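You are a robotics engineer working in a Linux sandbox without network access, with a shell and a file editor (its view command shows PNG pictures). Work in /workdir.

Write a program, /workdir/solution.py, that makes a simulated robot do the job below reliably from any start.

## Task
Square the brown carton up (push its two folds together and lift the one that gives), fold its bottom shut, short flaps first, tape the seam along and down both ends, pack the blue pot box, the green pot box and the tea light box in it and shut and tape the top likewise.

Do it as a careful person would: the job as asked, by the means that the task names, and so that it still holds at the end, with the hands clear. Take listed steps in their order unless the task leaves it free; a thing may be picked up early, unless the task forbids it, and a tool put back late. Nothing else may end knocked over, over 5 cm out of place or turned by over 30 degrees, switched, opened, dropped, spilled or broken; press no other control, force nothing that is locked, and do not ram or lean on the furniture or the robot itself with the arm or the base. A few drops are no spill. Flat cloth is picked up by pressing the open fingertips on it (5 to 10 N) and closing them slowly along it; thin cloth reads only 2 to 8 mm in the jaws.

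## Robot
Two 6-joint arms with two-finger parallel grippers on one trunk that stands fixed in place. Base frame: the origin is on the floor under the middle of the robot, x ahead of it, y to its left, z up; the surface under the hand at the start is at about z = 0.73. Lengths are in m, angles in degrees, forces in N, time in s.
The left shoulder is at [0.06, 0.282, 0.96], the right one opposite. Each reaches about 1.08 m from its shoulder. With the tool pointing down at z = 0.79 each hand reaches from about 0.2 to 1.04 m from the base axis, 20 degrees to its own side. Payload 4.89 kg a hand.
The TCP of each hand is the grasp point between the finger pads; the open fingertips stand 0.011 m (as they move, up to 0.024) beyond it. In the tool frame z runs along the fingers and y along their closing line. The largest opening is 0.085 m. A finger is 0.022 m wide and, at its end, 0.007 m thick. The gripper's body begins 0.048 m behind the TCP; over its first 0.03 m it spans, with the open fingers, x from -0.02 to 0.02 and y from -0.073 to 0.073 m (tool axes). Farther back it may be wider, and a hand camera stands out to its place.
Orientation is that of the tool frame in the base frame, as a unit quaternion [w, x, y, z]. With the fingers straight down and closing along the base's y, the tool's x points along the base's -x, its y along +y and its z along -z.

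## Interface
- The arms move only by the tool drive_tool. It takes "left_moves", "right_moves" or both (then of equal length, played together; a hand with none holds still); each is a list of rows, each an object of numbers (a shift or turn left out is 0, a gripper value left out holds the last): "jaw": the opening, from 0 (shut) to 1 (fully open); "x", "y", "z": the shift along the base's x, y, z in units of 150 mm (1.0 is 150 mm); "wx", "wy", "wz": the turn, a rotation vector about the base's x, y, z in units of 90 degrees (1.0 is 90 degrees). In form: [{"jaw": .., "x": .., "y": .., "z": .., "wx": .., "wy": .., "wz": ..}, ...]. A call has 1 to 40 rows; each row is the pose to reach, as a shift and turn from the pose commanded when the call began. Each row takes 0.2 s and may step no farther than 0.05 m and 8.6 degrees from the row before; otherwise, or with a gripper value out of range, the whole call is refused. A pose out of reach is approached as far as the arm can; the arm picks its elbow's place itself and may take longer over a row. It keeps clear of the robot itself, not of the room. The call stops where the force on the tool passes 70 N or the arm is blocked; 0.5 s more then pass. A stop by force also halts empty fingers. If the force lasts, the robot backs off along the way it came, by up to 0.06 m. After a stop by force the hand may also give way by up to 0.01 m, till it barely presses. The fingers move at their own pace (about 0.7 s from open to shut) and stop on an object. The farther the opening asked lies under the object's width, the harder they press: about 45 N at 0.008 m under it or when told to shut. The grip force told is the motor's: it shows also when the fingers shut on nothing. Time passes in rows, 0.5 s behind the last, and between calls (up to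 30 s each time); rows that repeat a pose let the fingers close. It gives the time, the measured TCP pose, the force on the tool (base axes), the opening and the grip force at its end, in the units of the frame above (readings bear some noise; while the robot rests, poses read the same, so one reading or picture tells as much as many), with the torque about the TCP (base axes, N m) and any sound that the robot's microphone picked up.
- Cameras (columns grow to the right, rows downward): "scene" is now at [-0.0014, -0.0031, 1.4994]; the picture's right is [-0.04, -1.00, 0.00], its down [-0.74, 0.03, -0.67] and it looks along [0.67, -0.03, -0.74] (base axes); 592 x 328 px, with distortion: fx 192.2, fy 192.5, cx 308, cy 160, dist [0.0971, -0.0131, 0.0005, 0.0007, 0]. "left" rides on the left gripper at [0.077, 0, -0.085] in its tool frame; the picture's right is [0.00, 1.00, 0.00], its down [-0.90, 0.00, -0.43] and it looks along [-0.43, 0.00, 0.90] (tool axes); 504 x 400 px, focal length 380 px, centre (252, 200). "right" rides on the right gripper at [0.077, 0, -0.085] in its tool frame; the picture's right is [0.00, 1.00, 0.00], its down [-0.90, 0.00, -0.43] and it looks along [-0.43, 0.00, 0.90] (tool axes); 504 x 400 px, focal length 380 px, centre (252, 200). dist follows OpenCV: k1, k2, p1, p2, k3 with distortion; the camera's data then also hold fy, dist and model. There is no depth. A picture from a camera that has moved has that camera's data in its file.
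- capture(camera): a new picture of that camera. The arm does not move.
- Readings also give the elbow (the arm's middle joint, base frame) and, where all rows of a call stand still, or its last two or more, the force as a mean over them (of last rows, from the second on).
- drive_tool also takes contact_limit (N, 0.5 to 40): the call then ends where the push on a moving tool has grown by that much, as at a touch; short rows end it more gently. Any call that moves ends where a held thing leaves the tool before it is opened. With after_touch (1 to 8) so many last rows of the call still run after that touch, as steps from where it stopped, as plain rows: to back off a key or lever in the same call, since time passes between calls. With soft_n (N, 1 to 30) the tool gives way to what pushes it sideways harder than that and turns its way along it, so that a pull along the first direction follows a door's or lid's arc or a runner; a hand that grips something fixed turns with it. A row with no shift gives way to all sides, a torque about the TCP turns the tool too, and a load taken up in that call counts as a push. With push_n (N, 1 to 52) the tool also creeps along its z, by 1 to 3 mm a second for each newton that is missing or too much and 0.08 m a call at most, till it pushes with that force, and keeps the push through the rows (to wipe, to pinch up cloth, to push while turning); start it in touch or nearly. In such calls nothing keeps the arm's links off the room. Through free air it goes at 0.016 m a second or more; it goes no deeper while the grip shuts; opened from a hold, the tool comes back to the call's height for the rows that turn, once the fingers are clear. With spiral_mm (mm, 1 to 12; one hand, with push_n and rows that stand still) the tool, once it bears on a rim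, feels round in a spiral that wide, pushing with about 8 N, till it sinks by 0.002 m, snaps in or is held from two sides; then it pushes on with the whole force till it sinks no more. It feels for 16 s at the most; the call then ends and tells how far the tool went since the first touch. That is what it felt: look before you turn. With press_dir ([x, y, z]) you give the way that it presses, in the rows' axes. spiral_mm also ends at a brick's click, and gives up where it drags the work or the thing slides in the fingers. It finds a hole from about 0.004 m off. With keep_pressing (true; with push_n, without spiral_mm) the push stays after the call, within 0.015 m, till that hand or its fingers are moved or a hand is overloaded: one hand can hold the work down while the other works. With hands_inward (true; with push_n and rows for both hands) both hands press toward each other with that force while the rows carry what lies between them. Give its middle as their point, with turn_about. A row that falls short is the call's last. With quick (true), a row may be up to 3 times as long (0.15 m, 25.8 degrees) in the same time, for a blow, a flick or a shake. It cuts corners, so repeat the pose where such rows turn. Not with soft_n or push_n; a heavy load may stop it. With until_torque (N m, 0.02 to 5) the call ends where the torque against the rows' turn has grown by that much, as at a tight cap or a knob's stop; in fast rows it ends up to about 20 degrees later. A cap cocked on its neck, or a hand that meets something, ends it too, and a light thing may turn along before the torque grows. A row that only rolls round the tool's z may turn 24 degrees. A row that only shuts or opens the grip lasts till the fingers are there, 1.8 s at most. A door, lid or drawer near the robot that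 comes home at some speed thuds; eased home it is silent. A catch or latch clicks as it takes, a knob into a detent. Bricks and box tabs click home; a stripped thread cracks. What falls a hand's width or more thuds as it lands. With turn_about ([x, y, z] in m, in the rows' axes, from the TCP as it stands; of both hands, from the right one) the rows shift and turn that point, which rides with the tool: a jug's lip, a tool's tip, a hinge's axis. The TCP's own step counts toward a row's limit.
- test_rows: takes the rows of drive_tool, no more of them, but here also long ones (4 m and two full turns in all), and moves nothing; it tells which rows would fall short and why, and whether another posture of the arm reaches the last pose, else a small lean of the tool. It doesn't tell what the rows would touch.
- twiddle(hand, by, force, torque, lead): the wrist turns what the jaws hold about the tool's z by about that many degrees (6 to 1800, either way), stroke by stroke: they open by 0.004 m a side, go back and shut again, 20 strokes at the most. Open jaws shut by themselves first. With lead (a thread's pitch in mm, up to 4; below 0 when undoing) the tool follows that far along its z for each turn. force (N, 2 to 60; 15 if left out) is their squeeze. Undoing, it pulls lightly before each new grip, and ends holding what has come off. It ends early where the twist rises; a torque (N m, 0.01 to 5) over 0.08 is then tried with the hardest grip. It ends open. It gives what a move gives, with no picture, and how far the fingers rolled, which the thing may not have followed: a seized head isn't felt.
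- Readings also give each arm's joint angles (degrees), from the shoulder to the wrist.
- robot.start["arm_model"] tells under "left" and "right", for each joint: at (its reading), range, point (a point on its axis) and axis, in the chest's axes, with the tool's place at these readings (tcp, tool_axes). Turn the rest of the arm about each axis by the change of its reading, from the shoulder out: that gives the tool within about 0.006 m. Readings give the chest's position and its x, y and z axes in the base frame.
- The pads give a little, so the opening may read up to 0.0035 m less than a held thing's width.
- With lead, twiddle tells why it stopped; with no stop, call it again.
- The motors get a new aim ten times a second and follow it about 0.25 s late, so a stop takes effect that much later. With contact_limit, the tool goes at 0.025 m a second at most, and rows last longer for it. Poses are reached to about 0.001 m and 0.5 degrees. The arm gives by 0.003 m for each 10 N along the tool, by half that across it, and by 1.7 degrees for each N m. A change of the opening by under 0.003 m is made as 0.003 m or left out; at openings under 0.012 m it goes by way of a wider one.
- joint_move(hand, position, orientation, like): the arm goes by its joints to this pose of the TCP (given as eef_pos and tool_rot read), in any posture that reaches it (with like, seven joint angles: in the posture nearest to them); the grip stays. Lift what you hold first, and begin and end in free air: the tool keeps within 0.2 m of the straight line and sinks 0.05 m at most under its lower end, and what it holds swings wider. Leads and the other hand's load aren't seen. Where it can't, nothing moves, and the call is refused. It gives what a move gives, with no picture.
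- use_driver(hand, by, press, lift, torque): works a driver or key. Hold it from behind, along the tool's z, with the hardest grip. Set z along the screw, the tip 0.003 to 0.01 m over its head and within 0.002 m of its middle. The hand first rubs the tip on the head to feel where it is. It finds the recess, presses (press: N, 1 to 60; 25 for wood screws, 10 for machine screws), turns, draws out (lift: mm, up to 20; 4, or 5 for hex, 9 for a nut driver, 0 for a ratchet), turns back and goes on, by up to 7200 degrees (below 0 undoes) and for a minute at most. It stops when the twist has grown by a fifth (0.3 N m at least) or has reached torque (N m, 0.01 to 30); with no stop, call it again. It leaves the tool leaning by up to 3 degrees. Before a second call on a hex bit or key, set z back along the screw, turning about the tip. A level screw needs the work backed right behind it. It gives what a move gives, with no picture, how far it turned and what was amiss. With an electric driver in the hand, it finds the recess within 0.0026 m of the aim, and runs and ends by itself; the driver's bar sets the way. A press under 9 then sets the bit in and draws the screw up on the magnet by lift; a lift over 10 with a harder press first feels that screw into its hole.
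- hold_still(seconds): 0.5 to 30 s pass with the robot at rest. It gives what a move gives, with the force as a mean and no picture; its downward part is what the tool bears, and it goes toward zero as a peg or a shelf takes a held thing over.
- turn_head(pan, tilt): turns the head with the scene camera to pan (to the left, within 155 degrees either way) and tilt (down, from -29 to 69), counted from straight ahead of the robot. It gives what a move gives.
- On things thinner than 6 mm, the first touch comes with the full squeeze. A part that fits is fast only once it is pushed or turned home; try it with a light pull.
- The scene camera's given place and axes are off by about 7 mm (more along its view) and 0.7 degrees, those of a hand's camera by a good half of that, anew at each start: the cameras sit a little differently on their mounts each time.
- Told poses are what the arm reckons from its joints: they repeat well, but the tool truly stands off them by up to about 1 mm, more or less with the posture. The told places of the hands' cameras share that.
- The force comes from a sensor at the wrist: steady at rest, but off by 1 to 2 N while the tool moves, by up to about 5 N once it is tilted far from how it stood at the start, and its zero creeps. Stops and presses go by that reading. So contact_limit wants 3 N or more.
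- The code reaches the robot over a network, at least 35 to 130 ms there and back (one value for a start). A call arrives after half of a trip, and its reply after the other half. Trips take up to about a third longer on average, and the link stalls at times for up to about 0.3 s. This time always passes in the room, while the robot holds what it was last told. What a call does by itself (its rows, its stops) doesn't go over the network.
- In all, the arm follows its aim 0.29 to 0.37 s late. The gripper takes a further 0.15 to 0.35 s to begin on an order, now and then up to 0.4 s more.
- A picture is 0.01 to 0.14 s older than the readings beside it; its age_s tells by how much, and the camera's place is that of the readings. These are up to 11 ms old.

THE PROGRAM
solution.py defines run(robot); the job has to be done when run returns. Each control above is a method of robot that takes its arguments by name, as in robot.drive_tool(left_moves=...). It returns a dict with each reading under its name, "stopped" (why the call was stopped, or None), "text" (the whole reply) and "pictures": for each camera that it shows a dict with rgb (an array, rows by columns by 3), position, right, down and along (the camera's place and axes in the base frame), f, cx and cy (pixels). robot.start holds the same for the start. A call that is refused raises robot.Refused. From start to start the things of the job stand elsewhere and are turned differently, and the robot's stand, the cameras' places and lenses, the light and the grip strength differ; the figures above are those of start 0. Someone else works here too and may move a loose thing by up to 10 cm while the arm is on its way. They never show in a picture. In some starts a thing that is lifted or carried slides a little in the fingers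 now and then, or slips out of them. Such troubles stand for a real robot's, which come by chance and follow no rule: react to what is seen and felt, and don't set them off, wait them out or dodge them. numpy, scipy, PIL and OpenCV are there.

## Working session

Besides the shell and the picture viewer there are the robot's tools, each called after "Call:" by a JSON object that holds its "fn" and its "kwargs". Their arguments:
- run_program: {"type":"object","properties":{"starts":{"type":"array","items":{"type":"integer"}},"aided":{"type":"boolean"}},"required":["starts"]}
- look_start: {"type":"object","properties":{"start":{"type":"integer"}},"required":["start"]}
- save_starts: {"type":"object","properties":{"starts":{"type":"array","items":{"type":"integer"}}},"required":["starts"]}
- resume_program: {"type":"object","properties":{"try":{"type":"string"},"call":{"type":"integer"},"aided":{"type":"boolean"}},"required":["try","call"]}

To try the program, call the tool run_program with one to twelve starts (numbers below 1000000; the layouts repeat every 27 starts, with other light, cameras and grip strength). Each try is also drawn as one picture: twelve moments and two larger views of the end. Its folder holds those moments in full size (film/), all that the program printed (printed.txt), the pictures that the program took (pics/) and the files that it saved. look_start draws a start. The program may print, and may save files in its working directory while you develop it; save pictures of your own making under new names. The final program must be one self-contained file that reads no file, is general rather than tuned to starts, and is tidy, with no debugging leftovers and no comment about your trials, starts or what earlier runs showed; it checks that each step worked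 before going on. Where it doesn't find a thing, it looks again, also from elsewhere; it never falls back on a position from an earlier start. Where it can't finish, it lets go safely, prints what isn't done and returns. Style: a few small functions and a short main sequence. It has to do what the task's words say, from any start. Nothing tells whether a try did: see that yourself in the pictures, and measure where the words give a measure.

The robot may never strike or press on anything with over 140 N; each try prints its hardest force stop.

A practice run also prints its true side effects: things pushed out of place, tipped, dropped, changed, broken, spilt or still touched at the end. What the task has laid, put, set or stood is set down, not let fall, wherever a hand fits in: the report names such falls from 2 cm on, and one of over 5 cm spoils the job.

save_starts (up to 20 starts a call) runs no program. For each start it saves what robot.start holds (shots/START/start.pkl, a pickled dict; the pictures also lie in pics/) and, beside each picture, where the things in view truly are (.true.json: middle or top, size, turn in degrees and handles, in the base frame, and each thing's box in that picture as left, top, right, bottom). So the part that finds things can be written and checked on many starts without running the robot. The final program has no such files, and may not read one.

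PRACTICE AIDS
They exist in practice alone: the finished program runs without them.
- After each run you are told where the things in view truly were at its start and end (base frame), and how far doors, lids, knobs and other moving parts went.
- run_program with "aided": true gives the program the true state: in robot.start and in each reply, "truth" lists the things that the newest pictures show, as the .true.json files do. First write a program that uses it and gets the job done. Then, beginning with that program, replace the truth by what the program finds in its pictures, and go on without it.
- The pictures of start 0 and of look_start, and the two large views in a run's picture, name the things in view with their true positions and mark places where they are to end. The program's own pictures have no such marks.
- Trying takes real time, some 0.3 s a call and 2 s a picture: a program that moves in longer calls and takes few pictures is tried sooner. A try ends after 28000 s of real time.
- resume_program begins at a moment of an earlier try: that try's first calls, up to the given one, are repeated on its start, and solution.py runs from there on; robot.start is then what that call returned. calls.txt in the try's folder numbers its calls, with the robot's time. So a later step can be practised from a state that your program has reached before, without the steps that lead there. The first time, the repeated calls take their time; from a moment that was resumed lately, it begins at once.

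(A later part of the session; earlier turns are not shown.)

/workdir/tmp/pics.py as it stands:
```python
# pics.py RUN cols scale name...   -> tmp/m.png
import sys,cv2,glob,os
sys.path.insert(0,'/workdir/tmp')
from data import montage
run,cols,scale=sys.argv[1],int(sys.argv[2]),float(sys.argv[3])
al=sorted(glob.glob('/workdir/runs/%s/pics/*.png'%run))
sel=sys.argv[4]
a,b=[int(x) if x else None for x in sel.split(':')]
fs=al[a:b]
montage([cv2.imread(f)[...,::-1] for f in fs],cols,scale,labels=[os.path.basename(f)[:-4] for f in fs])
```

```bash
cd /workdir; cat src/a_core.py src/b_poses.py
```

```text
import contextlib
import itertools
import re

import cv2
import numpy as np
from scipy.spatial.transform import Rotation

X, Y, Z = np.eye(3)
HANDS = ('left', 'right')
SIDE = {'left': 1, 'right': -1}
JOINT_RANGE = np.array([[-170, 170], [-38, 112], [2, 159], [-66, 273], [-170, 170], [-175, 175]])  # without folding onto itself
BOARD_TOP, OPEN = 0.742, 0.085
inv = np.linalg.inv
norm = np.linalg.norm


class Trouble(Exception):
    """A step did not work."""


class Astray(Trouble):
    """A thing is not where it should be: it was moved, or missed, or it slipped out of the fingers."""

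    def __init__(self, name, near):
        super().__init__('the %s is not where it should be' % name)
        self.name, self.near = name, near


# ---------------------------------------------------------------- geometry

def unit(v):
    return np.asarray(v, float) / norm(v)


def cross(a, b):
    return np.array([a[1] * b[2] - a[2] * b[1], a[2] * b[0] - a[0] * b[2], a[0] * b[1] - a[1] * b[0]])


def heading(deg):
    return np.array([np.cos(np.radians(deg)), np.sin(np.radians(deg)), 0.0])


def azimuth(v):
    return np.degrees(np.arctan2(v[1], v[0]))


def wrap(deg, period=360):
    return (deg + period / 2) % period - period / 2


def sind(deg):
    return np.sin(np.radians(deg))


def cosd(deg):
    return np.cos(np.radians(deg))


def pose(p=(0, 0, 0), R=np.eye(3)):
    T = np.eye(4)
    T[:3, :3], T[:3, 3] = R, p
    return T


def shift(x=0.0, y=0.0, z=0.0):
    return pose((x, y, z))


def turn(axis, deg):
    return pose(R=cv2.Rodrigues(unit(axis) * np.radians(deg))[0])


def pointing(z, x):
    """Orientation with its z along z and its x as near to x as can be."""
    z = unit(z)
    x = unit(x - z * (z @ x))
    return pose(R=np.array([x, cross(z, x), z]).T)


def apply(T, p):
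    return np.asarray(p, float) @ T[:3, :3].T + T[:3, 3]


def rotvec(A, B):
    """The turn from A to B about base axes, in degrees."""
    return np.degrees(Rotation.from_matrix(B[:3, :3] @ A[:3, :3].T).as_rotvec())


def between(A, B, t):
    R = Rotation.from_rotvec(np.radians(rotvec(A, B)) * t).as_matrix() @ A[:3, :3]
    return pose(A[:3, 3] * (1 - t) + B[:3, 3] * t, R)


def level(T, z):
    """The upright frame at height z under a thing that may lie askew."""
    return shift(*apply(T, 0.03 * Z)[:2], z) @ turn(Z, azimuth(T[:3, 0]))


def apart(A, B):
    return norm(A[:3, 3] - B[:3, 3])


# ---------------------------------------------------------------- arm model

def shoulder(hand):
    return np.array([0.06, 0.42 * SIDE[hand], 0.96])


def arm_points(hand, q):
    """Tool pose, the arm's joints from shoulder to wrist, and the elbow's axis at joint angles q."""
    s = SIDE[hand]
    out, side = heading(-s * q[0]), s * heading(90 - s * q[0])
    elbow = shoulder(hand) + 0.425 * (sind(q[1]) * out + cosd(q[1]) * Z)
    wrist1 = elbow + 0.392 * (sind(q[1] + q[2]) * out + cosd(q[1] + q[2]) * Z)
    pitch = q[1] + q[2] - q[3]
    axis = cosd(pitch) * out - sind(pitch) * Z
    wrist2 = wrist1 - 0.1333 * side
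    wrist3 = wrist2 + 0.1 * axis
    z = -sind(q[4]) * (sind(pitch) * out + cosd(pitch) * Z) - cosd(q[4]) * side
    T = pose(wrist3 + 0.242 * z) @ pointing(z, -axis) @ turn(Z, -s * q[5])
    return T, (shoulder(hand), elbow, wrist1, wrist2, wrist3), side


def joints(hand, T):
    """Joint angles for a tool pose in the arm's usual posture; out of reach, the elbow comes out straight."""
    s, z = SIDE[hand], T[:3, 2]
    d = T[:3, 3] - 0.242 * z - shoulder(hand)
    pan = azimuth(d) + s * np.degrees(np.arcsin(min(1, 0.1333 / norm(d[:2]))))
    out, left = heading(pan), heading(pan + 90)
    axis = unit(cross(z, left))
    far, high = (d - 0.1 * axis) @ out, (d - 0.1 * axis)[2]
    c = np.clip((far ** 2 + high ** 2 - 0.425 ** 2 - 0.392 ** 2) / (2 * 0.425 * 0.392), -1, 1)
    elbow = np.degrees(np.arccos(c))
    lift = np.degrees(np.arctan2(far, high) - np.arctan2(0.392 * sind(elbow), 0.425 + 0.392 * c))
    pitch = np.degrees(np.arctan2(-axis[2], axis @ out))
    swing = np.degrees(np.arctan2(z @ cross(left, axis), -s * z @ left))
    roll = -s * np.degrees(np.arctan2(T[:3, 0] @ cross(axis, z), -T[:3, 0] @ axis))
    return np.array([-s * pan, lift, elbow, wrap(lift + elbow - pitch - 103) + 103, swing, roll])


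def angles(poses):
    return {h: joints(h, T) for h, T in poses.items()}


# ---------------------------------------------------------------- moving

class Arms:
    """Both arms. A dict of hand: tool pose (4 x 4, base frame) is one station; a path is a list of stations."""

    def __init__(self, robot):
        self.robot, self.last = robot, robot.start
        self.aim = {h: self.measured(h) for h in HANDS}
        self.held = {}  # hand: name of what it holds, and the tool's pose in that thing's frame
        self.sounds = []

    def measured(self, hand):
        w, x, y, z = self.last[hand + '_tool_rot']
        return pose(self.last[hand + '_eef_pos'], Rotation.from_quat([x, y, z, w]).as_matrix())

    def force(self, hand):
        return np.array(self.last[hand + '_force'])

    def width(self, hand):
        return self.last[hand + '_grip_width']

    def gripping(self, hand):
        return self.last[hand + '_grip_force'] > 2 and self.width(hand) > 0.01

    def _row(self, hand, T, opening):
        step = np.r_[(T[:3, 3] - self.aim[hand][:3, 3]) / 0.15, rotvec(self.aim[hand], T) / 90]
        row = dict(zip(('x', 'y', 'z', 'wx', 'wy', 'wz'), map(float, step)))
        return row if opening is None else dict(row, jaw=float(min(1, opening / OPEN)))

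    def _spaced(self, path, step, deg):
        """The path, from the present aim on, cut into rows that are short enough."""
        rows, at = [], self.aim
        for to in path:
            n = max(max(apart(at[h], T) / step, norm(rotvec(at[h], T)) / deg) for h, T in to.items())
            n = max(1, int(np.ceil(n - 1e-6)))
            rows += [{h: between(at[h], T, (i + 1) / n) for h, T in to.items()} for i in range(n)]
            at = to
        return rows

    def _drive(self, rows, opening, limit):
        moves = {h + '_moves': [self._row(h, row[h], opening) for row in rows] for h in rows[0]}
        self.last = self.robot.drive_tool(**moves, **({'contact_limit': limit} if limit else {}))
        self.sounds += re.findall(r'\b(rip|snap)\b', self.last['text'])
        stop = self.last['stopped'] or ''.join(re.findall('out of reach.*', self.last['text']))
        self.aim.update({h: self.measured(h) for h in HANDS} if stop else rows[-1])
        for hand in list(self.held):
            if not self.gripping(hand):
                name, grip = self.held.pop(hand)
                raise Astray(name, level(self.measured(hand) @ inv(grip), BOARD_TOP))
        return stop

    def slide(self, path, opening=None, step=0.015, deg=7.5, limit=None):
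        """Go through the stations on straight lines; tells why it stopped, if it did."""
        rows = self._spaced(path, step, deg)
        while rows:
            now = list(itertools.takewhile(lambda row: all(norm(rotvec(self.aim[h], row[h])) < 160 for h in row), rows[:40]))
            stop, done = self._drive(now, opening, limit), len(now)
            if stop:
                harmless = re.search(r'row (\d+)( .*left the tool|: .*short by 0.00\d m and [0-4]\.)', stop)
                if not harmless:
                    return stop
                done = int(harmless.group(1)) - ('left the tool' in stop)
            rows = self._spaced(rows[done:], 0.049, 8.5)
        return None

    def glide(self, path, *args, **options):
        stop = self.slide(path, *args, **options)
        if stop:
            raise Trouble(stop)

    def swing(self, stations, opening):
        """Go by the joints from the first set of joint angles through the others."""
        path, ts = [], np.linspace(0, 1, 41)
        for a, b in zip(stations, stations[1:]):
            def at(t):
                return {h: arm_points(h, a[h] + (b[h] - a[h]) * t)[0] for h in b}
            fine = [at(t) for t in ts]
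            rows = np.cumsum([0] + [max(max(apart(p[h], q[h]) / 0.035, norm(rotvec(p[h], q[h])) / 8) for h in b) + 1e-6
                                    for p, q in zip(fine, fine[1:])])
            path += [at(t) for t in np.interp(np.linspace(0, rows[-1], int(rows[-1]) + 2)[1:], rows, ts)]
        return self.slide(path, opening, step=0.049, deg=8.5)

    def set_fingers(self, hand, opening):
        self.glide([{hand: self.aim[hand]}] * 6, opening)

    def feel(self, station, values, along, newtons):
        """Step through station(value) until the hands are pushed back, each along its direction, that much harder.

        It gives the value for just that push."""
        self.glide([station(values[0])] * 3)
        free, push = {h: self.force(h) for h in along}, 0.0
        for before, value in zip(values, values[1:]):
            self.glide([station(value)] * 3)
            less, push = push, np.mean([(self.force(h) - free[h]) @ way for h, way in along.items()])
            if push > newtons:
                return np.interp(newtons, [less, push], [before, value])
        raise Trouble('nothing was felt where something should be')


# ---------------------------------------------------------------- the things, and where the hands go on them
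# A carton frame has its origin in the middle of the upper face, x along the seam towards the left hand's end, z up.

LENGTH, WIDTH, WALL, FLAP, CARD = 0.2, 0.14, 0.101, 0.07, 0.0035
UPRIGHT, UPENDED = 0.1072, 0.1755  # height of the upper face, with the lower flaps shut and open
FLOOR = 0.004                      # height of the floor inside, between the short flaps
FOLD_STOP = 135                    # how far the folds of the flat carton open
BLUE, GREEN, TEA = 'blue pot box', 'green pot box', 'tea light box'
BOXES = {BLUE: (0.054, 0.054, 0.042), GREEN: (0.054, 0.054, 0.042), TEA: (0.12, 0.042, 0.036)}
CAMERA = pose((0.077, 0, -0.085)) @ pointing((-0.43, 0, 0.9), X)
GUN_AXIS = 0.029                   # the gun's frame lies on the board, x from handle to roller
GUN, ROLLER = 'tape gun', np.array([0.139, -0.049, 0.032])
DOWN_THE_END = 0.045               # the tape goes about half way down the end walls


def raised(poses, z):
    return {h: shift(z=z) @ T for h, T in poses.items()}


class Opening:
    """The hands on the two folds of the carton: gives is 1 if the left fold gives, -1 if the right one does."""

    def __init__(self, gives, tilt):
        self.gives, self.tilt = gives, tilt
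        self.lower = dict.fromkeys(HANDS, 0.0)  # how much lower each hand goes to just touch the board

    def lying(self, flat, angle, up=0.0):
        """Frame on the diagonal of the carton, which is opened by angle and rests on its lower crease."""
        lifted = np.interp(angle, [0, 15, 50, 180], [0, 0, 25, 90])
        return (flat @ shift(-0.03 * self.gives, 0, 0.0065 + up) @ turn(Y, self.gives * (lifted - angle / 2))
                @ shift(0.03 * self.gives * cosd(angle / 2), 0, 0.17 * sind(angle / 2)))

    def standing(self, spot, up=0.0):
        """Frame on the diagonal of the carton, which stands on its top flaps."""
        return spot @ turn(Z, 48 * self.gives) @ shift(z=FLAP + WALL / 2 + up) @ turn(X, 90)

    def hands(self, diagonal, angle, squeeze=0.0):
        """The sides of the shut fingers on the folds.

        One fingertip stays hooked in the fold that gives; the other slides on under its fold, to lie flat on the end wall."""
        half, high = 0.17 * cosd(angle / 2) + CARD * sind(angle / 2) - squeeze, 0.03 * self.gives * sind(angle / 2)
        lean = {self.gives: np.interp(angle, [20, 60], [0, 14]), -self.gives: np.interp(angle, [15, 45], [0, 22])}
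        deep = {self.gives: 0.0, -self.gives: np.interp(angle, [35, 65], [0, 0.012])}
        return {h: diagonal @ shift(s * half, 0, s * high - self.lower[h]) @ turn(Y, s * lean[s]) @ shift(z=-deep[s]) @ turn(X, -self.tilt)
                @ pointing(-Z, s * X) @ shift(x=0.011, z=-0.024) for h, s in SIDE.items()}


def hinge(carton, hand, long):
    """Frame on the hinge of that hand's flap, x outward."""
    if long:
        return carton @ turn(Z, 90 * SIDE[hand]) @ shift(WIDTH / 2, 0, -CARD)
    return carton @ turn(Z, 90 - 90 * SIDE[hand]) @ shift(LENGTH / 2, 0, -0.0077)


def on_flap(at, angle, lean, radius, gap=0.0, inner=False, spread=False, yaw=0, camera=1):
    """Fingertips on a flap that is folded inward by angle."""
    R = turn(Z, yaw) @ turn(Y, lean) @ pointing(-Z, camera * X)
    normal = np.array([cosd(angle), 0, sind(angle)]) * (-1 if inner else 1)
    off = (0 if inner else CARD) + gap + abs(normal @ R[:3, :2]) @ [0.011, 0.0495 if spread else 0.007]
    tip = radius * np.array([-sind(angle), 0, cosd(angle)]) + normal * off
    return at @ pose(tip) @ R @ shift(z=-0.011 if spread else -0.024)


def on_short_flaps(carton, angle, gap=0.0):
    lean = np.interp(angle, [100, 150], [20, 0])
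    return {h: on_flap(hinge(carton, h, False), angle, lean, 0.045, gap) for h in HANDS}


def over_the_ends(carton):
    return raised(on_short_flaps(carton, 0, 0.025), 0.05)


def in_long_flaps(carton, angle, gap=0.0):
    return {h: on_flap(hinge(carton, h, True), angle, 20, 0.042, gap, inner=True) for h in HANDS}


def on_long_flaps(carton, angle, out=0.0, down=0.0):
    """The hands push against each other, beside the middle, which leaves room for the right hand to hold the seam."""
    radius, lean = np.interp(angle, [-50, -25, 10], [0.05, 0.048, 0.044]), np.interp(angle, [10, 80], [20, 40])
    gap = max(0, 0.025 * sind(-angle - 20)) - down
    return {h: on_flap(hinge(carton @ shift(-0.03), h, True) @ shift(x=out), angle, lean, radius, gap) for h in HANDS}


def only(hand, station):
    return {hand: station[hand]}


def on_second_flap(carton, angle, yaw, gap=0.0, radius=None, along=0.05):
    radius = radius or np.interp(angle, [0, 60], [0.04, 0.045])
    at = hinge(carton, 'right', True) @ shift(y=along)
    return {'right': on_flap(at, angle, np.interp(angle, [60, 90], [40, 46]), radius, gap, spread=True, yaw=-yaw, camera=-1)}


def on_seam(carton, along, yaw, gap=0.0):
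    """The open right hand, one finger on each long flap."""
    return on_second_flap(carton, 90, yaw, gap, 0.077, along)


def on_ends(axis, tilt, squeeze=0.0):
    """Half-open fingertips on the two end walls."""
    return {h: axis @ turn(X, tilt) @ shift(x=s * (LENGTH / 2 + CARD - squeeze)) @ turn(Y, s * 25)
            @ pointing(-Z, s * X) @ shift(x=0.011, z=-0.02) for h, s in SIDE.items()}


def box_grip(name, lean):
    """The tool in a box's frame: from above, across its width, the camera towards its x."""
    length, width, height = BOXES[name]
    return shift(-min(0.012, (length - width) / 2), 0, height - 0.012) @ turn(Y, -lean) @ pointing(-Z, X) @ shift(z=-0.016)


def box_turns(name):
    return [turn(Z, yaw) for yaw in range(0, 360, 90 if BOXES[name][0] == BOXES[name][1] else 180)]


def box_slots(carton, name):
    """Frames for a box in the carton. They are stacked across its middle, where the short flaps swing past."""
    floor = carton @ shift(z=FLOOR - UPRIGHT)
    if name == TEA:
        return [floor @ shift(z=BOXES[BLUE][2]) @ turn(Z, yaw) for yaw in (90, -90)]
    side = 1 if name == BLUE else -1
    return [floor @ shift(y=-0.032 * side) @ turn(Z, 90 * side)]


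def gun_grip(lean):
    return shift(-0.065, -0.018, GUN_AXIS + 0.003) @ turn(Y, -lean) @ pointing(-Z, X)


GUN_GRIP = gun_grip(43)  # the hand leans back so far that the handle nearly lies on the palm


def slid_far(name, grip):
    return name == GUN and apart(grip, GUN_GRIP) > 0.016


def rolling(carton, along, up, pitch, grip=GUN_GRIP):
    """The left hand, with the gun's roller at that place and its handle pitched up from behind."""
    return {'left': carton @ shift(along, 0, up) @ turn(Y, pitch) @ turn(X, -90) @ pose(-ROLLER) @ grip}


def viewing(point, along, distance, up):
    return pose(point - unit(along) * distance) @ pointing(along, up) @ inv(CAMERA)
```

```bash
cd /workdir; cat src/d2_eyes.py
```

```text
# ---------------------------------------------------------------- how the things look

PICTURE = CAMERA @ turn(Z, 90)  # a hand camera's right, down and along in the tool frame
TAPE_WIDTH = 0.048
NEAR, FAR = 0.03, 0.11          # how far around its last place a thing is sought
CONVINCING = {'board': 0.3, 'leaflet': 0.3, GUN: 0.45, 'flat carton': 0.2, **dict.fromkeys(BOXES, 0.57)}
ANY_WAY = {'flat carton': 180, GUN: 180, TEA: 90, GREEN: 45, BLUE: 45}  # the turn to either side that covers all ways to lie
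SUPPORT = {}  # DEV


def block(size, rounding=0.0):
    corners = np.array(list(itertools.product((-1, 1), repeat=3)))
    bulges = rounding * np.array([unit(v) for v in itertools.product((0, 1), repeat=3) if any(v)])
    return (corners[:, None] * (np.array(size) / 2 - rounding + bulges)).reshape(-1, 3)


def fingers_shape(frame):
    """The open fingers: the light side of each, and its dark pad with the rounded end."""
    pad = [(s * (0.0059 + 0.0051 * cosd(a)), 0.0046 + 0.0051 * sind(a)) for s in (-1, 1) for a in (0, 30, 60, 90)]
    pad += [(-0.011, -0.027), (0.011, -0.027)]
    return ([(frame @ shift(0.011, s * 0.0467, -0.01) @ turn(Y, 90), rectangle(0.034, 0.0051), WHITE) for s in (-1, 1)]
            + [(frame, np.array([(x, s * y, z) for x, z in pad for y in (0.0425, 0.0441)]), DARK) for s in (-1, 1)])


def board_shape(frame):
    return [(frame @ shift(z=-0.006), block((*BOARD, 0.012)), WARM)]


def leaflet_shape(frame):
    return [(frame @ turn(X, LEAFLET_LEAN + 90), rectangle(*LEAFLET), WHITE)]


def gun_shape(frame):
    """The handle, the hub, the face and the whole of the roll, and the corner of the side plate."""
    roll = frame @ shift(0.0367, 0.0091, 0.0538)
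    return [(frame @ shift(-0.0878, -0.018, 0.028), block((0.13, 0.0209, 0.038), 0.005), RED), (roll, circle(0.0372), RED),
            (roll, circle(0.0541), None), (roll, np.vstack([circle(0.0541), circle(0.0541) - TAPE_WIDTH * Z]), None),
            (frame @ shift(-0.0229, -0.004, 0.0023), rectangle(0.03, 0.055), None)]


def box_shape(frame, name, toppled=False):
    """A box on its side has the frame of an upright one whose lid would be in the place of its upper face."""
    top = frame @ shift(z=BOXES[name][2])
    length, width, height = np.array(BOXES[name])[[0, 2, 1] if toppled else [0, 1, 2]]
    return [(top, rectangle(length - 0.001, width - 0.001), None if toppled else WHITE),
            (top @ shift(z=-height / 2), block((length, width, height), 0.0012), None)]


def flat_shape(frame):
    """The upper layer: a long panel, and a short one that slopes down to the fold that gives, which is at the frame's x."""
    crease = frame @ shift(0.03, 0, 0.0128)
    panels = (crease @ shift(-LENGTH / 2), LENGTH), (crease @ turn(Y, 2.2) @ shift(WIDTH / 2), WIDTH)
    return ([(crease @ shift(y=s * (WALL + FLAP) / 2), rectangle(0.0057, FLAP), DARK) for s in (-1, 1)]
            + [(panel, rectangle(length - 0.0055, FLAT[1]), BUFF) for panel, length in panels])


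def carton_shape(frame, shear, flaps):
    """Both faces of the walls and flaps. flaps tells how far those that show are folded inward, by hand and kind."""
    outlines = []
    for hand, long in itertools.product(HANDS, (True, False)):
        at = hinge(frame, hand, long) @ (shift(y=-WIDTH / 2 * sind(shear)) if long else turn(Z, -shear))
        width, high = (LENGTH, WALL) if long else (WIDTH, WALL - 0.008)
        plates = [(at @ shift(z=-high), high, width)]
        if frame[2, 3] > BOARD_TOP + UPRIGHT + FLAP / 2:
            low = FLAP + (WALL - high) / 2
            plates.append((at @ shift(z=-high - low), low, width - 0.0055))
        if (hand, long) in flaps:
            plates.append((at @ turn(Y, -flaps[hand, long]), FLAP + 0.0007, width - 0.0055))
        outlines += [(foot @ shift(x, 0, tall / 2) @ turn(Y, 90), rectangle(tall, wide), None) for foot, tall, wide in plates for x in (0, CARD)]
    return outlines


def tape_shape(frame):
    return [(frame @ shift(z=0.001), rectangle(LENGTH + 2 * CARD, TAPE_WIDTH), RED)]


def shape_of(name, frame, shear=0.0, left=0.0, right=0.0):
    plain = {'board': board_shape, 'leaflet': leaflet_shape, GUN: gun_shape, 'flat carton': flat_shape}
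    if name in plain or name in BOXES:
        return plain[name](frame) if name in plain else box_shape(frame, name)
    state = name.split()[0]
    folded = 90 if state in ('shut', 'taped') else -47 if 'spread' in name else 0
    flaps = {('left', True): folded + left, ('right', True): folded + right}
    if state == 'open':
        flaps.update({(hand, False): 0 for hand in HANDS})
    seam = {'shut': [(frame @ shift(z=0.0005), rectangle(LENGTH, 0.002), DARK)], 'taped': tape_shape(frame)}
    return carton_shape(frame, shear, flaps) + seam.get(state, [])


def doubts(name):
    """By how much the values after x, y and yaw may be off: a box's height and tilt, the carton's shear and long flaps."""
    if name in BOXES:
        return [0.004, 6, 6]
    if 'carton' in name and 'flat' not in name:
        return [6 if name == 'open carton' else 1] + [6 if 'spread' in name else 2] * 2
    return []


def moved(name, guess, values):
    frame = level(guess, guess[2, 3]) @ shift(*values[:2]) @ turn(Z, values[2])
    if name in BOXES:
        middle = BOXES[name][2] / 2
        return frame @ shift(z=middle + values[3]) @ turn(X, values[4]) @ turn(Y, values[5]) @ shift(z=-middle)
    return frame


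def tints(views, frame, size, tint):
    """How much the tint at points all over a rectangle differs from their usual one."""
    grid = apply(frame, [(x * size[0], y * size[1], 0) for x in np.linspace(-0.5, 0.5, 15) for y in np.linspace(-0.5, 0.5, 15)])
    cells = [view.cells(apply(inv(view.camera), grid)) for view in views]
    found = [cv2.blur(view.colours, (5, 5))[at][view.free[at]] @ tint for view, at in zip(views, cells)]
    return np.hstack([0.0] + [values - np.median(values) for values in found if len(values)])


def blueness(views, frame):
    """How much bluer than green the pot is that is pictured on a lid."""
    return tints(views, frame @ shift(z=BOXES[BLUE][2]), (0.044, 0.044), (0, -1, 1)).mean()


def looks_right(views, name, frame):
    """What counts for little in the whole outline: the even colour of the flat card, the tape on the seam, the gun's handle."""
    if name == 'flat carton':
        return np.ptp(np.percentile(tints(views, frame @ shift(z=0.012), (0.31, 0.21), (-1, 2, -1)), [10, 90])) < 0.057
    if name == 'taped carton':
        return refined(views, lambda off: tape_shape(frame @ shift(y=off[0]) @ turn(Z, off[1])), np.zeros(2), np.array([0.002, 1])).support() > 0.15
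    return name != GUN or Match(views, lambda off: gun_shape(frame @ shift(*off))[:1], np.zeros(2)).support() > 0.18


def sighted(views, name, guess, reach, swing, step=0.006, bench=None, toppled=False):
    """The frame at which the views show that thing, within reach of the guess and turned by up to swing; or None."""
    def shape(values):
        frame = moved(name, guess, values)
        return box_shape(frame, name, True) if toppled else shape_of(name, frame, *values[3:])
    spread = np.array([step, step, 3, *doubts(name)])
    near = refined(views, shape, 0 * spread, spread)
    matches = [near] + searched(views, shape, spread, reach, np.arange(-swing, swing + 1, 7.5), step)
    for match in sorted(matches, key=lambda match: -match.support() * (1.1 if match is near else 1)):
        frame = moved(name, guess, match.values)
        if match.support() > CONVINCING.get(name, 0.28) and looks_right(views, name, frame) and (not bench or bench.has_room(name, frame)):
            SUPPORT[name] = match  # DEV
            return frame
    return None


def facing(frame, direction):
    """The frame, turned round if its x points away from that direction."""
    return frame if frame[:3, 0] @ direction > 0 else frame @ turn(Z, 180)


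def finger_balls(tool, opening):
    tip = 0.011 + 0.013 * np.sqrt(max(0, 1 - opening / OPEN))
    chain = np.array([(0, opening / 2 + 0.005, tip - 0.008, 0.012), (0, opening / 2 + 0.01, tip - 0.035, 0.015),
                      (0, opening / 2 + 0.02, tip - 0.047, 0.016), (0, 0.055, -0.06, 0.022)])
    balls = np.vstack([np.linspace(a, b, 4) * [1, s, 1, 1] for a, b in zip(chain, chain[1:]) for s in (-1, 1)])
    return np.c_[apply(tool, balls[:, :3]), balls[:, 3]]


class Eyes:
    def __init__(self, robot, arms):
        self.robot, self.arms = robot, arms
        self.mounts = {}    # hand: where its camera really sits, in the frame that it is told to have
        self.blueness = {}  # name: of the two pot boxes, as first entered

    def view(self, camera):
        picture, arms = self.robot.capture(camera=camera)['pictures'][camera], self.arms
        if camera in HANDS and camera not in self.mounts:
            self.calibrate(camera, [self.robot.start['pictures'][camera], picture])
        told = pose(picture['position'], np.array([picture[axis] for axis in ('right', 'down', 'along')]).T)
        balls = [finger_balls(arms.measured(h), arms.width(h)) for h in HANDS]
        balls += [arm_balls(h, joints(h, arms.measured(h)), opening=None) for h in HANDS if h != camera]
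        return View(picture, told @ self.mounts.get(camera, pose()), np.vstack(balls))

    def calibrate(self, hand, pictures):
        """A camera sees its own open fingers shifted by as much as it sits off its place."""
        views = [View(picture, PICTURE, np.zeros((0, 4))) for picture in pictures]
        match = max((refined(views, lambda off: fingers_shape(pose(PICTURE[:3, :3] @ off)), np.zeros(3), np.array([0.003, 0.003, 0.005]))
                     for _ in range(3)), key=Match.support)
        self.mounts[hand] = pose(-match.values)

    def glance(self):
        """Board and leaflet as the head sees them, or None."""
        views = [self.view('scene')]
        board = sighted(views, 'board', shift(0.6, 0.1, BOARD_TOP), (0.4, 0.6), 90, step=0.02)
        if board is None:
            return None
        board = facing(board, cross(Z, board[:3, 3]))
        leaflet = sighted(views, 'leaflet', board @ shift(0, -0.31, 0.121), (0.3, 0.12), 30, step=0.012)
        return None if leaflet is None else Bench(board, leaflet)

    def survey(self, bench):
        """Enter on the bench what the hands' cameras show; tells what is still missing."""
        views, reach = [self.view(hand) for hand in HANDS], np.array(BOARD) / 2
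        if not bench.lying:
            for name, doubt in (('board', 0.06), ('leaflet', 0.05)):
                closer = sighted(views, name, getattr(bench, name), doubt, 7.5)
                setattr(bench, name, getattr(bench, name) if closer is None else closer)
        searches = {GUN: (reach, 180, 0.01), **{name: (reach + 0.04, ANY_WAY[name], 0.006) for name in reversed(BOXES)},
                    'flat carton': (reach - 0.05, 180, 0.008)}
        for name in [name for name in searches if name not in (*bench.lying, bench.shape)]:
            found = sighted(views, name, bench.board, *searches[name], bench)
            if found is not None:
                bench.note(name, level(found, BOARD_TOP))
                if name in (BLUE, GREEN):
                    self.blueness[name] = blueness(views, found)
        missing = [name for name in searches if name not in (*bench.lying, bench.shape)]
        if not missing and self.blueness[GREEN] > self.blueness[BLUE]:
            bench.lying[BLUE], bench.lying[GREEN] = bench.lying[GREEN], bench.lying[BLUE]
        return missing

    def find(self, name, guess, hands, reach, bench):
        """Where the hands' cameras show a thing, or None. A box may have fallen on its side, or onto another."""
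        views, wide = [self.view(hand) for hand in hands], reach > NEAR and name in ANY_WAY
        found = sighted(views, name, guess, reach, ANY_WAY[name] if wide else 15 + 250 * reach, bench=bench)
        if found is not None or name not in BOXES:
            return found
        found = sighted(views, name, guess, reach, 90, bench=bench, toppled=True)
        if found is not None:
            return max((found @ turned for turned in box_turns(name)), key=lambda T: T[:3, 0] @ guess[:3, 0])
        return sighted(views, name, level(guess, BOARD_TOP + 0.044), reach, ANY_WAY[name], bench=bench) if wide else None

    def taped_end(self, carton, hand):
        """Whether that hand's camera shows the tape going down the middle of its end wall."""
        wall = hinge(carton, hand, False) @ shift(CARD, 0, -0.015) @ turn(Y, 90)
        return tints([self.view(hand)], wall, (0.022, 0.12), WARM).mean() > 0.02

    def held(self, name, hand, grip):
        """The tool's pose in the frame of the thing that it holds, which may have slid and turned between the fingers; or None."""
        def slid(values):
            return shift(values[0], 0, values[1]) @ grip @ turn(Y, values[2])

        def shape(values):
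            return shape_of(name, self.arms.measured(hand) @ inv(slid(values)))
        views, spread, reach = [self.view(hand)], np.array([0.002, 0.002, 2]), (0.09 if name == GUN else 0.018, 0.018)
        matches = [refined(views, shape, 0 * spread, spread)] + searched(views, shape, spread, reach, range(-18, 19, 3), 0.002)
        match = max(matches, key=lambda match: match.scores(match.values[None], 0.001)[0] - norm((match.values / spread).clip(-9, 9)))
        SUPPORT[name] = match  # DEV
        return slid(match.values) if match.support() > 0.4 else None
```

```bash
cd /workdir; export OMP_NUM_THREADS=1 OPENBLAS_NUM_THREADS=1; python3 tmp/pics.py 061_start182 5 0.7 11:27; cat src/c_plan.py
```

```text
# ---------------------------------------------------------------- room to move

GUN_BALLS = np.array([[-0.14, -0.018, 0.018], [-0.1, -0.018, 0.018], [0.032, 0.01, 0.058], [0.09, -0.03, 0.032], [0.132, -0.043, 0.028]])
GUN_PARTS = [(-0.09, -0.018, (0.13, 0.024, 0.046)), (0.034, 0.01, (0.11, 0.11, 0.058)), (0.09, -0.035, (0.128, 0.056, 0.058))]
BOARD, FLAT, LEAFLET, LEAFLET_LEAN = (0.84, 0.33), (0.34, 0.241), (0.42, 0.297), 26.8
# The furniture around the board, as foot and size in its frame: the table, the counter, what stands on that, and two walls.
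FURNITURE = [((0, 0, -1.005), (3, 3, 1)), ((0.6, 0.9, 0), (1, 0.8, 0.16)), ((0.6, 0.78, 0), (0.6, 0.4, 0.36)),
             ((0.97, 0, 0), (0.5, 3, 1)), ((0, -0.78, 0), (3, 0.5, 1))]
PLINTH = shift(-0.14), (0.6, 0.6, 0.8)  # the robot's own
WORK_AREA, SPREAD = (0.3, 0.25), (0.21, 0.26)
ENOUGH, HEADROOM, LIFT = 0.025, 1.27, 0.085
CHANCE = np.random.default_rng(0)


class Bench:
    """Where the things are. The board's x points to the left hand's end."""

    def __init__(self, board, leaflet):
        self.board, self.leaflet = board, leaflet
        self.carton = self.shape = None  # the carton's frame, and its name in the state that it is in
        self.lying = {}                  # name: frame, of the gun and the boxes unless they are in a hand
        self.loads = {}                  # busy hand: what it carries, as balls in its tool frame

    def note(self, name, frame):
        if 'carton' in name:
            self.shape, self.carton = name, frame
        else:
            self.lying[name] = frame
        return frame

    def parts(self, name):
        """Frames and sizes of the blocks that make up a thing."""
        if name == GUN:
            return [(self.lying[GUN] @ shift(x, y), size) for x, y, size in GUN_PARTS]
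        if name in BOXES:
            return [(self.lying[name], BOXES[name])]
        if 'spread' in name:
            ends, sides = ([hinge(self.carton, h, long) @ shift(CARD / 2) for h in HANDS] for long in (False, True))
            return ([(T @ shift(z=-WALL), (0.008, WIDTH, WALL + FLAP)) for T in ends] + [(T @ turn(Y, 48), (0.012, LENGTH, FLAP)) for T in sides]
                    + [(T @ shift(z=-WALL), (0.008, LENGTH, WALL)) for T in sides])
        height = self.carton[2, 3] - BOARD_TOP + (FLAP if name.startswith(('open', 'half-shut')) else 0)
        footprint = FLAT if 'flat' in name else (LENGTH + 0.01, WIDTH + 0.02)
        return [(level(self.carton, BOARD_TOP), (*footprint, max(height, 0.012)))]

    def from_gun(self, areas):
        return min(gap_between(*part, *area) for part in self.parts(GUN) for area in areas)

    def loose(self, but=None):
        return [part for name in self.lying if name != but for part in self.parts(name)]

    def has_room(self, name, frame):
        """Whether a box could lie there, beside or on the other things."""
        return name not in BOXES or all(gap_between(frame, BOXES[name], T, size) > -0.01 or frame[2, 3] > T[2, 3] + size[2] / 2
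                                        for T, size in self.loose(but=name))

    def blocks(self, everything, but=None):
        """Things to keep clear of: the inverses of their frames, and their half sizes."""
        things = [(self.board @ shift(*foot), size) for foot, size in FURNITURE]
        things += [PLINTH, (self.leaflet @ turn(X, LEAFLET_LEAN) @ shift(0, -0.045, -0.15), (0.42, 0.09, 0.3))]
        if everything:
            things += self.loose(but) + (self.parts(self.shape) if self.shape else [])
        return inv([T @ shift(z=size[2] / 2) for T, size in things]), np.array([size for _, size in things]) / 2


def load_balls(name, grip):
    """A thing in the hand, as balls in the tool frame."""
    if name == GUN:
        return np.array([[*apply(inv(grip), (x, y, GUN_AXIS)), radius] for x, y, radius in GUN_BALLS])
    length, width, height = BOXES[name]
    return np.array([[*apply(inv(grip), (x * (length - width), 0, height / 2)), 0.036] for x in (-0.5, 0, 0.5)])


def arm_balls(hand, q, load=None, opening=OPEN):
    """The arm as balls (x, y, z, radius), from the shoulder out; the first 18 end at the wrist, the first 30 at the hand.

    Without an opening, the fingers are left out."""
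    T, (base, elbow, wrist1, wrist2, wrist3), side = arm_points(hand, q)
    rods = [(base - 0.15 * side, elbow - 0.15 * side, 0.06), (elbow - 0.17 * side, elbow, 0.093), (elbow, wrist1, 0.055),
            (wrist1 + 0.02 * side, wrist2, 0.042), (1.25 * wrist2 - 0.25 * wrist3, wrist3, 0.042)]
    tool = [((0, 0, -0.267), (0, 0, -0.11), 0.042), ((0, -0.045, -0.066), (0, 0.045, -0.066), 0.02),
            ((0, 0, -0.09), (0.07, 0, -0.09), 0.027)]
    if opening:
        tool += [((0, s * 0.05, -0.04), (0, s * (opening / 2 - 0.0045), 0.008), 0.013) for s in (-1, 1)]
    ends = np.array([(*a, r, *b, r) for a, b, r in rods] + [(*apply(T, a), r, *apply(T, b), r) for a, b, r in tool])
    t = np.linspace(0, 1, 6)[:, None, None]
    balls = (ends[:, :4] * (1 - t) + ends[:, 4:] * t).transpose(1, 0, 2).reshape(-1, 4)
    return balls if load is None else np.vstack([balls, np.c_[apply(T, load[:, :3]), load[:, 3]]])


def from_trunk(x, y, z, radius):
    """The trunk is a beam with a shoulder at each end; over its middle there is more room."""
    return (np.maximum(x - np.where((z > 1) & (abs(y) < 0.2), 0, 0.07), abs(y) - 0.52) - radius).min()


def margins(qs, blocks, loads, opening, resting=()):
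    """Distances of the arms to the ends of their reach, to the trunk, to the headroom, to the blocks and to each other."""
    found, arms, (into, halves) = [], list(resting), blocks
    for hand, q in qs.items():
        balls = arm_balls(hand, q, loads.get(hand), opening)
        arms.append(balls)
        found += [0.817 * (1 - cosd(q[2] / 2)) - 0.004, 0.006 * (q[:, None] - JOINT_RANGE).dot([[1, 0], [0, -1]]).min(),
                  0.004 * (82 - abs(abs(q[4]) - 90)), from_trunk(*balls[18:].T), HEADROOM - balls[-6:, 2].max()]
        beyond = abs(into[:, :3, :3] @ balls[:, :3].T + into[:, :3, 3:]) - halves[:, :, None]
        found += list((norm(np.maximum(beyond, 0), axis=1) - balls[:, 3]).min(axis=1))
    for a, b in itertools.combinations(arms, 2):
        gaps = norm(a[:, None, :3] - b[:, :3], axis=2) - a[:, None, 3] - b[:, 3]
        found += [part.min() for part in (gaps[:30], gaps[30:], gaps[:, :30], gaps[:, 30:])]
    return np.array(found)


def least_room(bench, stations, loads={}, needed=0.0):
    """The room at the tightest of the stations; it gives up as soon as that is under what is needed."""
    blocks, least = bench.blocks(False), ENOUGH
    for station in stations:
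        least = min(least, *margins(angles(station), blocks, loads, OPEN if loads else None))
        if least <= needed:
            break
    return least


def route(bench, start, goal):
    """Joint angles to go through: directly, or over the things, or by a detour that is searched at random."""
    blocks = bench.blocks(True)
    resting = [arm_balls(h, q, bench.loads.get(h)) for h, q in start.items() if h not in goal]
    first, last = (np.array([qs[h] for h in goal]) for qs in (start, goal))

    def room_at(q):
        return margins(dict(zip(goal, q)), blocks, bench.loads, OPEN, resting)

    def needed(q):
        """Near its ends, the way may be as tight as these are."""
        return np.min([wanted] + [room - 0.003 + 0.0006 * abs(q - end).max() for end, room in ends], axis=0)

    def clear(*way):
        between_them = [a + (b - a) * t for a, b in zip(way, way[1:]) for t in np.linspace(0, 1, int(abs(a - b).max() / 2.5) + 3)[1:]]
        return all((room_at(q) > needed(q)).all() for q in CHANCE.permutation(between_them))

    def lifted(q, z):
        return np.array([joints(h, shift(z=z) @ arm_points(h, one)[0]) for h, one in zip(goal, q)])

    def shortened(way):
        skip = next((i for i in range(len(way) - 1, 1, -1) if clear(way[0], way[i])), 1)
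        return way if len(way) < 3 else way[:1] + shortened(way[skip:])

    def taut(way):
        for i in list(range(1, len(way) - 1)) * 12:
            q = way[i] + ((way[i - 1] + way[i + 1]) / 2 - way[i]) * CHANCE.random(first.shape) ** 2
            way[i] = q if clear(way[i - 1], q, way[i + 1]) else way[i]
        return way

    ends, trees = [(q, room_at(q)) for q in (first, last)], ([[first]], [[last]])
    wanted = np.r_[np.full(len(ends[0][1]) - 4, ENOUGH), np.full(4, 0.04)]
    for z in (0, 0.05, 0.1, 0.16):
        way = [first, lifted(first, z), lifted(last, z), last]
        if clear(*way):
            return [dict(zip(goal, q)) for q in shortened(way)]
    for attempt in range(4000):
        wanted *= 0.9997
        q = first + (last - first) * CHANCE.random() + CHANCE.normal(0, min(30, attempt / 4), first.shape)
        grown, other = trees[attempt % 2], trees[1 - attempt % 2]
        way = min(grown, key=lambda way: norm(way[-1] - q))
        q = way[-1] + (q - way[-1]) * min(1, 15 / (abs(q - way[-1]).max() + 1e-9))
        if clear(way[-1], q):
            grown.append(way + [q])
            rest = min(other, key=lambda way: norm(way[-1] - q))
            if clear(q, rest[-1]):
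                way = way + [q] + rest[::-1]
                return [dict(zip(goal, q)) for q in taut(shortened(way[::-1] if attempt % 2 else way))]
    raise Trouble('there is no free way for the arm')


def gap_between(A, size_a, B, size_b):
    """Distance of two rectangles on the board; below 0 where they overlap."""
    axes = np.vstack([A[:2, :2].T, B[:2, :2].T])
    reach = abs(axes @ A[:2, :2]) @ np.array(size_a[:2]) / 2 + abs(axes @ B[:2, :2]) @ np.array(size_b[:2]) / 2
    return (abs(axes @ (A[:2, 3] - B[:2, 3])) - reach).max()


def overhang(bench, T, size):
    on_board = inv(bench.board) @ T
    return max(0, *(abs(on_board[:2, 3]) + abs(on_board[:2, :2]) @ np.array(size[:2]) / 2 - np.array(BOARD) / 2))


# ---------------------------------------------------------------- choosing places and postures

def best(options, score):
    """The option with the highest score, and that score; of equals, the first."""
    scores = [score(option) for option in options]
    return options[int(np.argmax(scores))], max(scores)


def holding_yaw(bench, carton):
    """How the right hand is best turned while it holds the flaps for the tape."""
    def score(yaw):
        first, second = on_seam(carton, 0.05, yaw), on_seam(carton, -0.045, yaw)
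        taping = [{**rolling(carton, *place), **first} for place in ((-0.15, -0.03, 70), (-0.115, 0.019, 70), (-0.07, 0.009, 70))]
        taping += [{**rolling(carton, *place), **second} for place in ((0.124, -DOWN_THE_END, 145), (0.085, 0.011, 120), (0.16, 0.03, 130))]
        shut = on_long_flaps(carton, 90)
        folding = [{**shut, **on_second_flap(carton, -20, yaw, 0.035)}, raised(first, 0.05), {**shut, **first}]
        least = least_room(bench, taping, {'left': load_balls(GUN, GUN_GRIP)})
        return least if least <= 0 else min(least, least_room(bench, folding))
    return best([25, 18, 32], score)


def tipping_tilt(bench, spot):
    """The hands' tilt from which the carton is best tipped by a quarter turn."""
    def score(tilt):
        return least_room(bench, (on_ends(spot @ shift(z=z), tilt + more, squeeze)
                                  for more in (0, 90, 10, 20, 30, 45) for z, squeeze in ((0.0735, -0.04), (0.125, 0))))
    return best([-45, -55, -35, -65], score)


def spot_room(bench, spot, opening, needed):
    """The room for the whole job with the carton standing there."""
    low, high = spot @ shift(z=UPRIGHT), spot @ shift(z=UPENDED)
    stations = [in_long_flaps(low, -100), on_long_flaps(low, -50, 0.035), raised(in_long_flaps(low, 0, 0.016), 0.05),
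                opening.hands(opening.standing(spot, 0.14), FOLD_STOP), opening.hands(opening.standing(spot), 50, -0.01)]
    for carton in (high, low):
        stations += [on_long_flaps(carton, 0, 0.035), on_long_flaps(carton, 90), on_short_flaps(carton, 120), on_short_flaps(carton, 150),
                     over_the_ends(carton)]
    least = least_room(bench, stations, needed=needed)
    for choose, frame in ((holding_yaw, high), (holding_yaw, low), (tipping_tilt, spot)):
        if least > needed:
            least = min(least, choose(bench, frame)[1])
    return least


def opening_area(flat):
    """The flat carton, and the room for the leaning hands at its folds."""
    return [(flat, FLAT), (flat @ shift(y=0.04), (FLAT[0] + 0.11, 0.13))]


def hand_gap(name, box, carton):
    """Distance of the hand and its camera from the spread carton while it takes a box."""
    hand = box @ box_grip(name, 0)
    return min(gap_between(hand, (0.05, 0.145), carton, SPREAD), gap_between(hand @ shift(0.03), (0.15, 0.085), carton, SPREAD))


def box_gap(name, box, areas, spot):
    """How far a box keeps out of the areas, and of the way of the work at that spot."""
    gaps = [gap_between(box, BOXES[name], *area) for area in [*areas, (spot, WORK_AREA)]]
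    return min(*gaps, max(hand_gap(name, box @ turned, spot) for turned in box_turns(name)) - 0.005)


def in_the_way(bench, areas, spot):
    return [name for name in BOXES if box_gap(name, bench.lying[name], areas, spot) < 0]


def choose_spot(bench, opening):
    """Where on the board to work: with room for the arms, and with few boxes to set aside."""
    def cost(spot):
        return 0.002 * len(in_the_way(bench, [], spot)) + 0.2 * overhang(bench, spot, (LENGTH + 0.02, WIDTH + 0.02))
    spots = [bench.board @ shift(x, y) @ turn(Z, yaw) for yaw in (0, -8, 8, -16, -26, -32, -38, -45)
             for y in (0.04, 0.02, 0.06, 0, 0.08, -0.03, -0.055, -0.075) for x in np.arange(0.06, -0.34, -0.022)]
    chosen, top = None, -0.02
    for price, spot in sorted(zip(map(cost, spots), spots), key=lambda pair: pair[0]):
        needed = max(0, top + price)
        if needed < ENOUGH - 0.001 and bench.from_gun([(spot, WORK_AREA)]) > 0.01:
            room = spot_room(bench, spot, opening, needed)
            if room > needed:
                chosen, top = spot, room - price
    if chosen is None:
        raise Trouble('no place on the board is within reach of both hands')
    return chosen


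def choose_opening(bench, flat, gives):
    """The nearest place at which the flat carton can be opened, and how."""
    def score(option):
        place, opening = option
        stations = [opening.hands(opening.lying(place, angle, up), angle, squeeze)
                    for angle, up, squeeze in ((0, 0, -0.015), (0, 0.07, -0.015), (45, 0, 0), (90, 0, 0), (FOLD_STOP, 0.06, 0))]
        cost = 0.1 * apart(place, flat) + 0.01 * (apart(place, flat) > 0) + 0.0003 * (30 - opening.tilt)
        return min(least_room(bench, stations), ENOUGH + bench.from_gun(opening_area(place)[1:])) - cost
    steps = (0, -0.03, 0.03, -0.06, 0.06, -0.1, 0.1)
    return best([(pose(bench.board[:3, :3] @ [x, y, 0]) @ flat, Opening(gives, tilt))
                 for x in steps for y in steps for tilt in (30, 20)], score)[0]


def choose_grip(bench, name, places, leans, lift, over):
    """Hand, grip, frame of the box to take it by and place to bring it to, with most room for arm and fingers; and that room."""
    blocks, here, options = bench.blocks(True, but=name), bench.lying[name], []

    def room(hand, tools):
        stations = [{hand: tool} for tool in tools]
        beside = min(margins(angles(station), blocks, {}, BOXES[name][1] + 0.024).min() for station in stations)
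        return min(least_room(bench, stations), 0.012 + beside)
    for hand, lean in itertools.product(HANDS, leans):
        grip = box_grip(name, lean)
        box, taking = best([here @ turned for turned in box_turns(name)],
                           lambda T: room(hand, [T @ grip @ shift(z=-back) for back in (0, 0.04, lift)]))
        place, putting = best(places, lambda T: room(hand, [shift(z=z) @ T @ grip for z in (0, 0.04, over)]))
        score = min(taking, putting) + 0.2 * taking - 0.0002 * abs(lean) - 0.001 * norm(shoulder(hand) - here[:3, 3])
        options.append((score, (hand, grip, box, place), min(taking, putting)))
    return max(options, key=lambda option: option[0])[1:]


def gun_room(bench, hands, grip, frames):
    """The room for the left hand on the gun's handle, with the gun at those frames."""
    blocks, right = bench.blocks(True, but=GUN), arm_balls('right', hands['right'])
    return min(ENOUGH, *(margins(angles({'left': T @ grip @ shift(z=-back)}), blocks, {}, None, [right]).min()
                         for T in frames for back in (0, LIFT)))


def choose_view(bench, hands, point, distance, skip=0, among=HANDS):
    """A pose from which a hand's camera looks down on the point, near to how the arm stands."""
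    def cost(station):
        (hand, q), = angles(station).items()
        return abs(q - hands[hand]).max() / 100 + 2 * (1 + (station[hand] @ CAMERA)[2, 2]) - 200 * min(
            ENOUGH, *margins({hand: q}, blocks, {}, OPEN, [arms[h] for h in hands if h != hand]))
    blocks, arms = bench.blocks(True), {h: arm_balls(h, q, bench.loads.get(h)) for h, q in hands.items()}
    views = [{hand: viewing(point, slant * heading(a) - Z, distance, heading(b))} for hand in among if hand not in bench.loads
             for slant, a in [(0, 0)] + [(0.4, a) for a in range(0, 360, 60)] for b in range(0, 360, 45)]
    return sorted(views, key=cost)[skip]


def free_places(bench, name, areas, spot):
    """Places on the board or on the table behind it where a box is in nobody's way, the best first."""
    size, here = BOXES[name], bench.lying[name]
    others = areas + bench.loose(but=name) + [(bench.leaflet @ shift(y=-0.03), (0.42, 0.193))]
    places = [bench.board @ shift(x, y) @ turn(Z, yaw) for x in np.arange(-0.39, 0.4, 0.02)
              for y in np.linspace(-0.135, 0.135, 13) for yaw in (0, 90)]
    places = [T for T in places if overhang(bench, T, size) < 0.001]
    places += [bench.board @ shift(x, -0.205, -0.012) for x in np.arange(-0.35, 0.36, 0.02)]
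    places = [T for T in places if norm(T[:2, 3]) < 0.88]
    gaps = [min(0.035, box_gap(name, T, others, spot)) for T in places]
    ranked = sorted(zip(places, gaps), key=lambda pair: apart(pair[0], here) - 20 * pair[1])
    if ranked[0][1] < 0:
        raise Trouble('there is no room to set the %s aside' % name)
    return [T @ turned for T, gap in ranked[:6] if gap > ranked[0][1] - 0.01 for turned in box_turns(name)]
```

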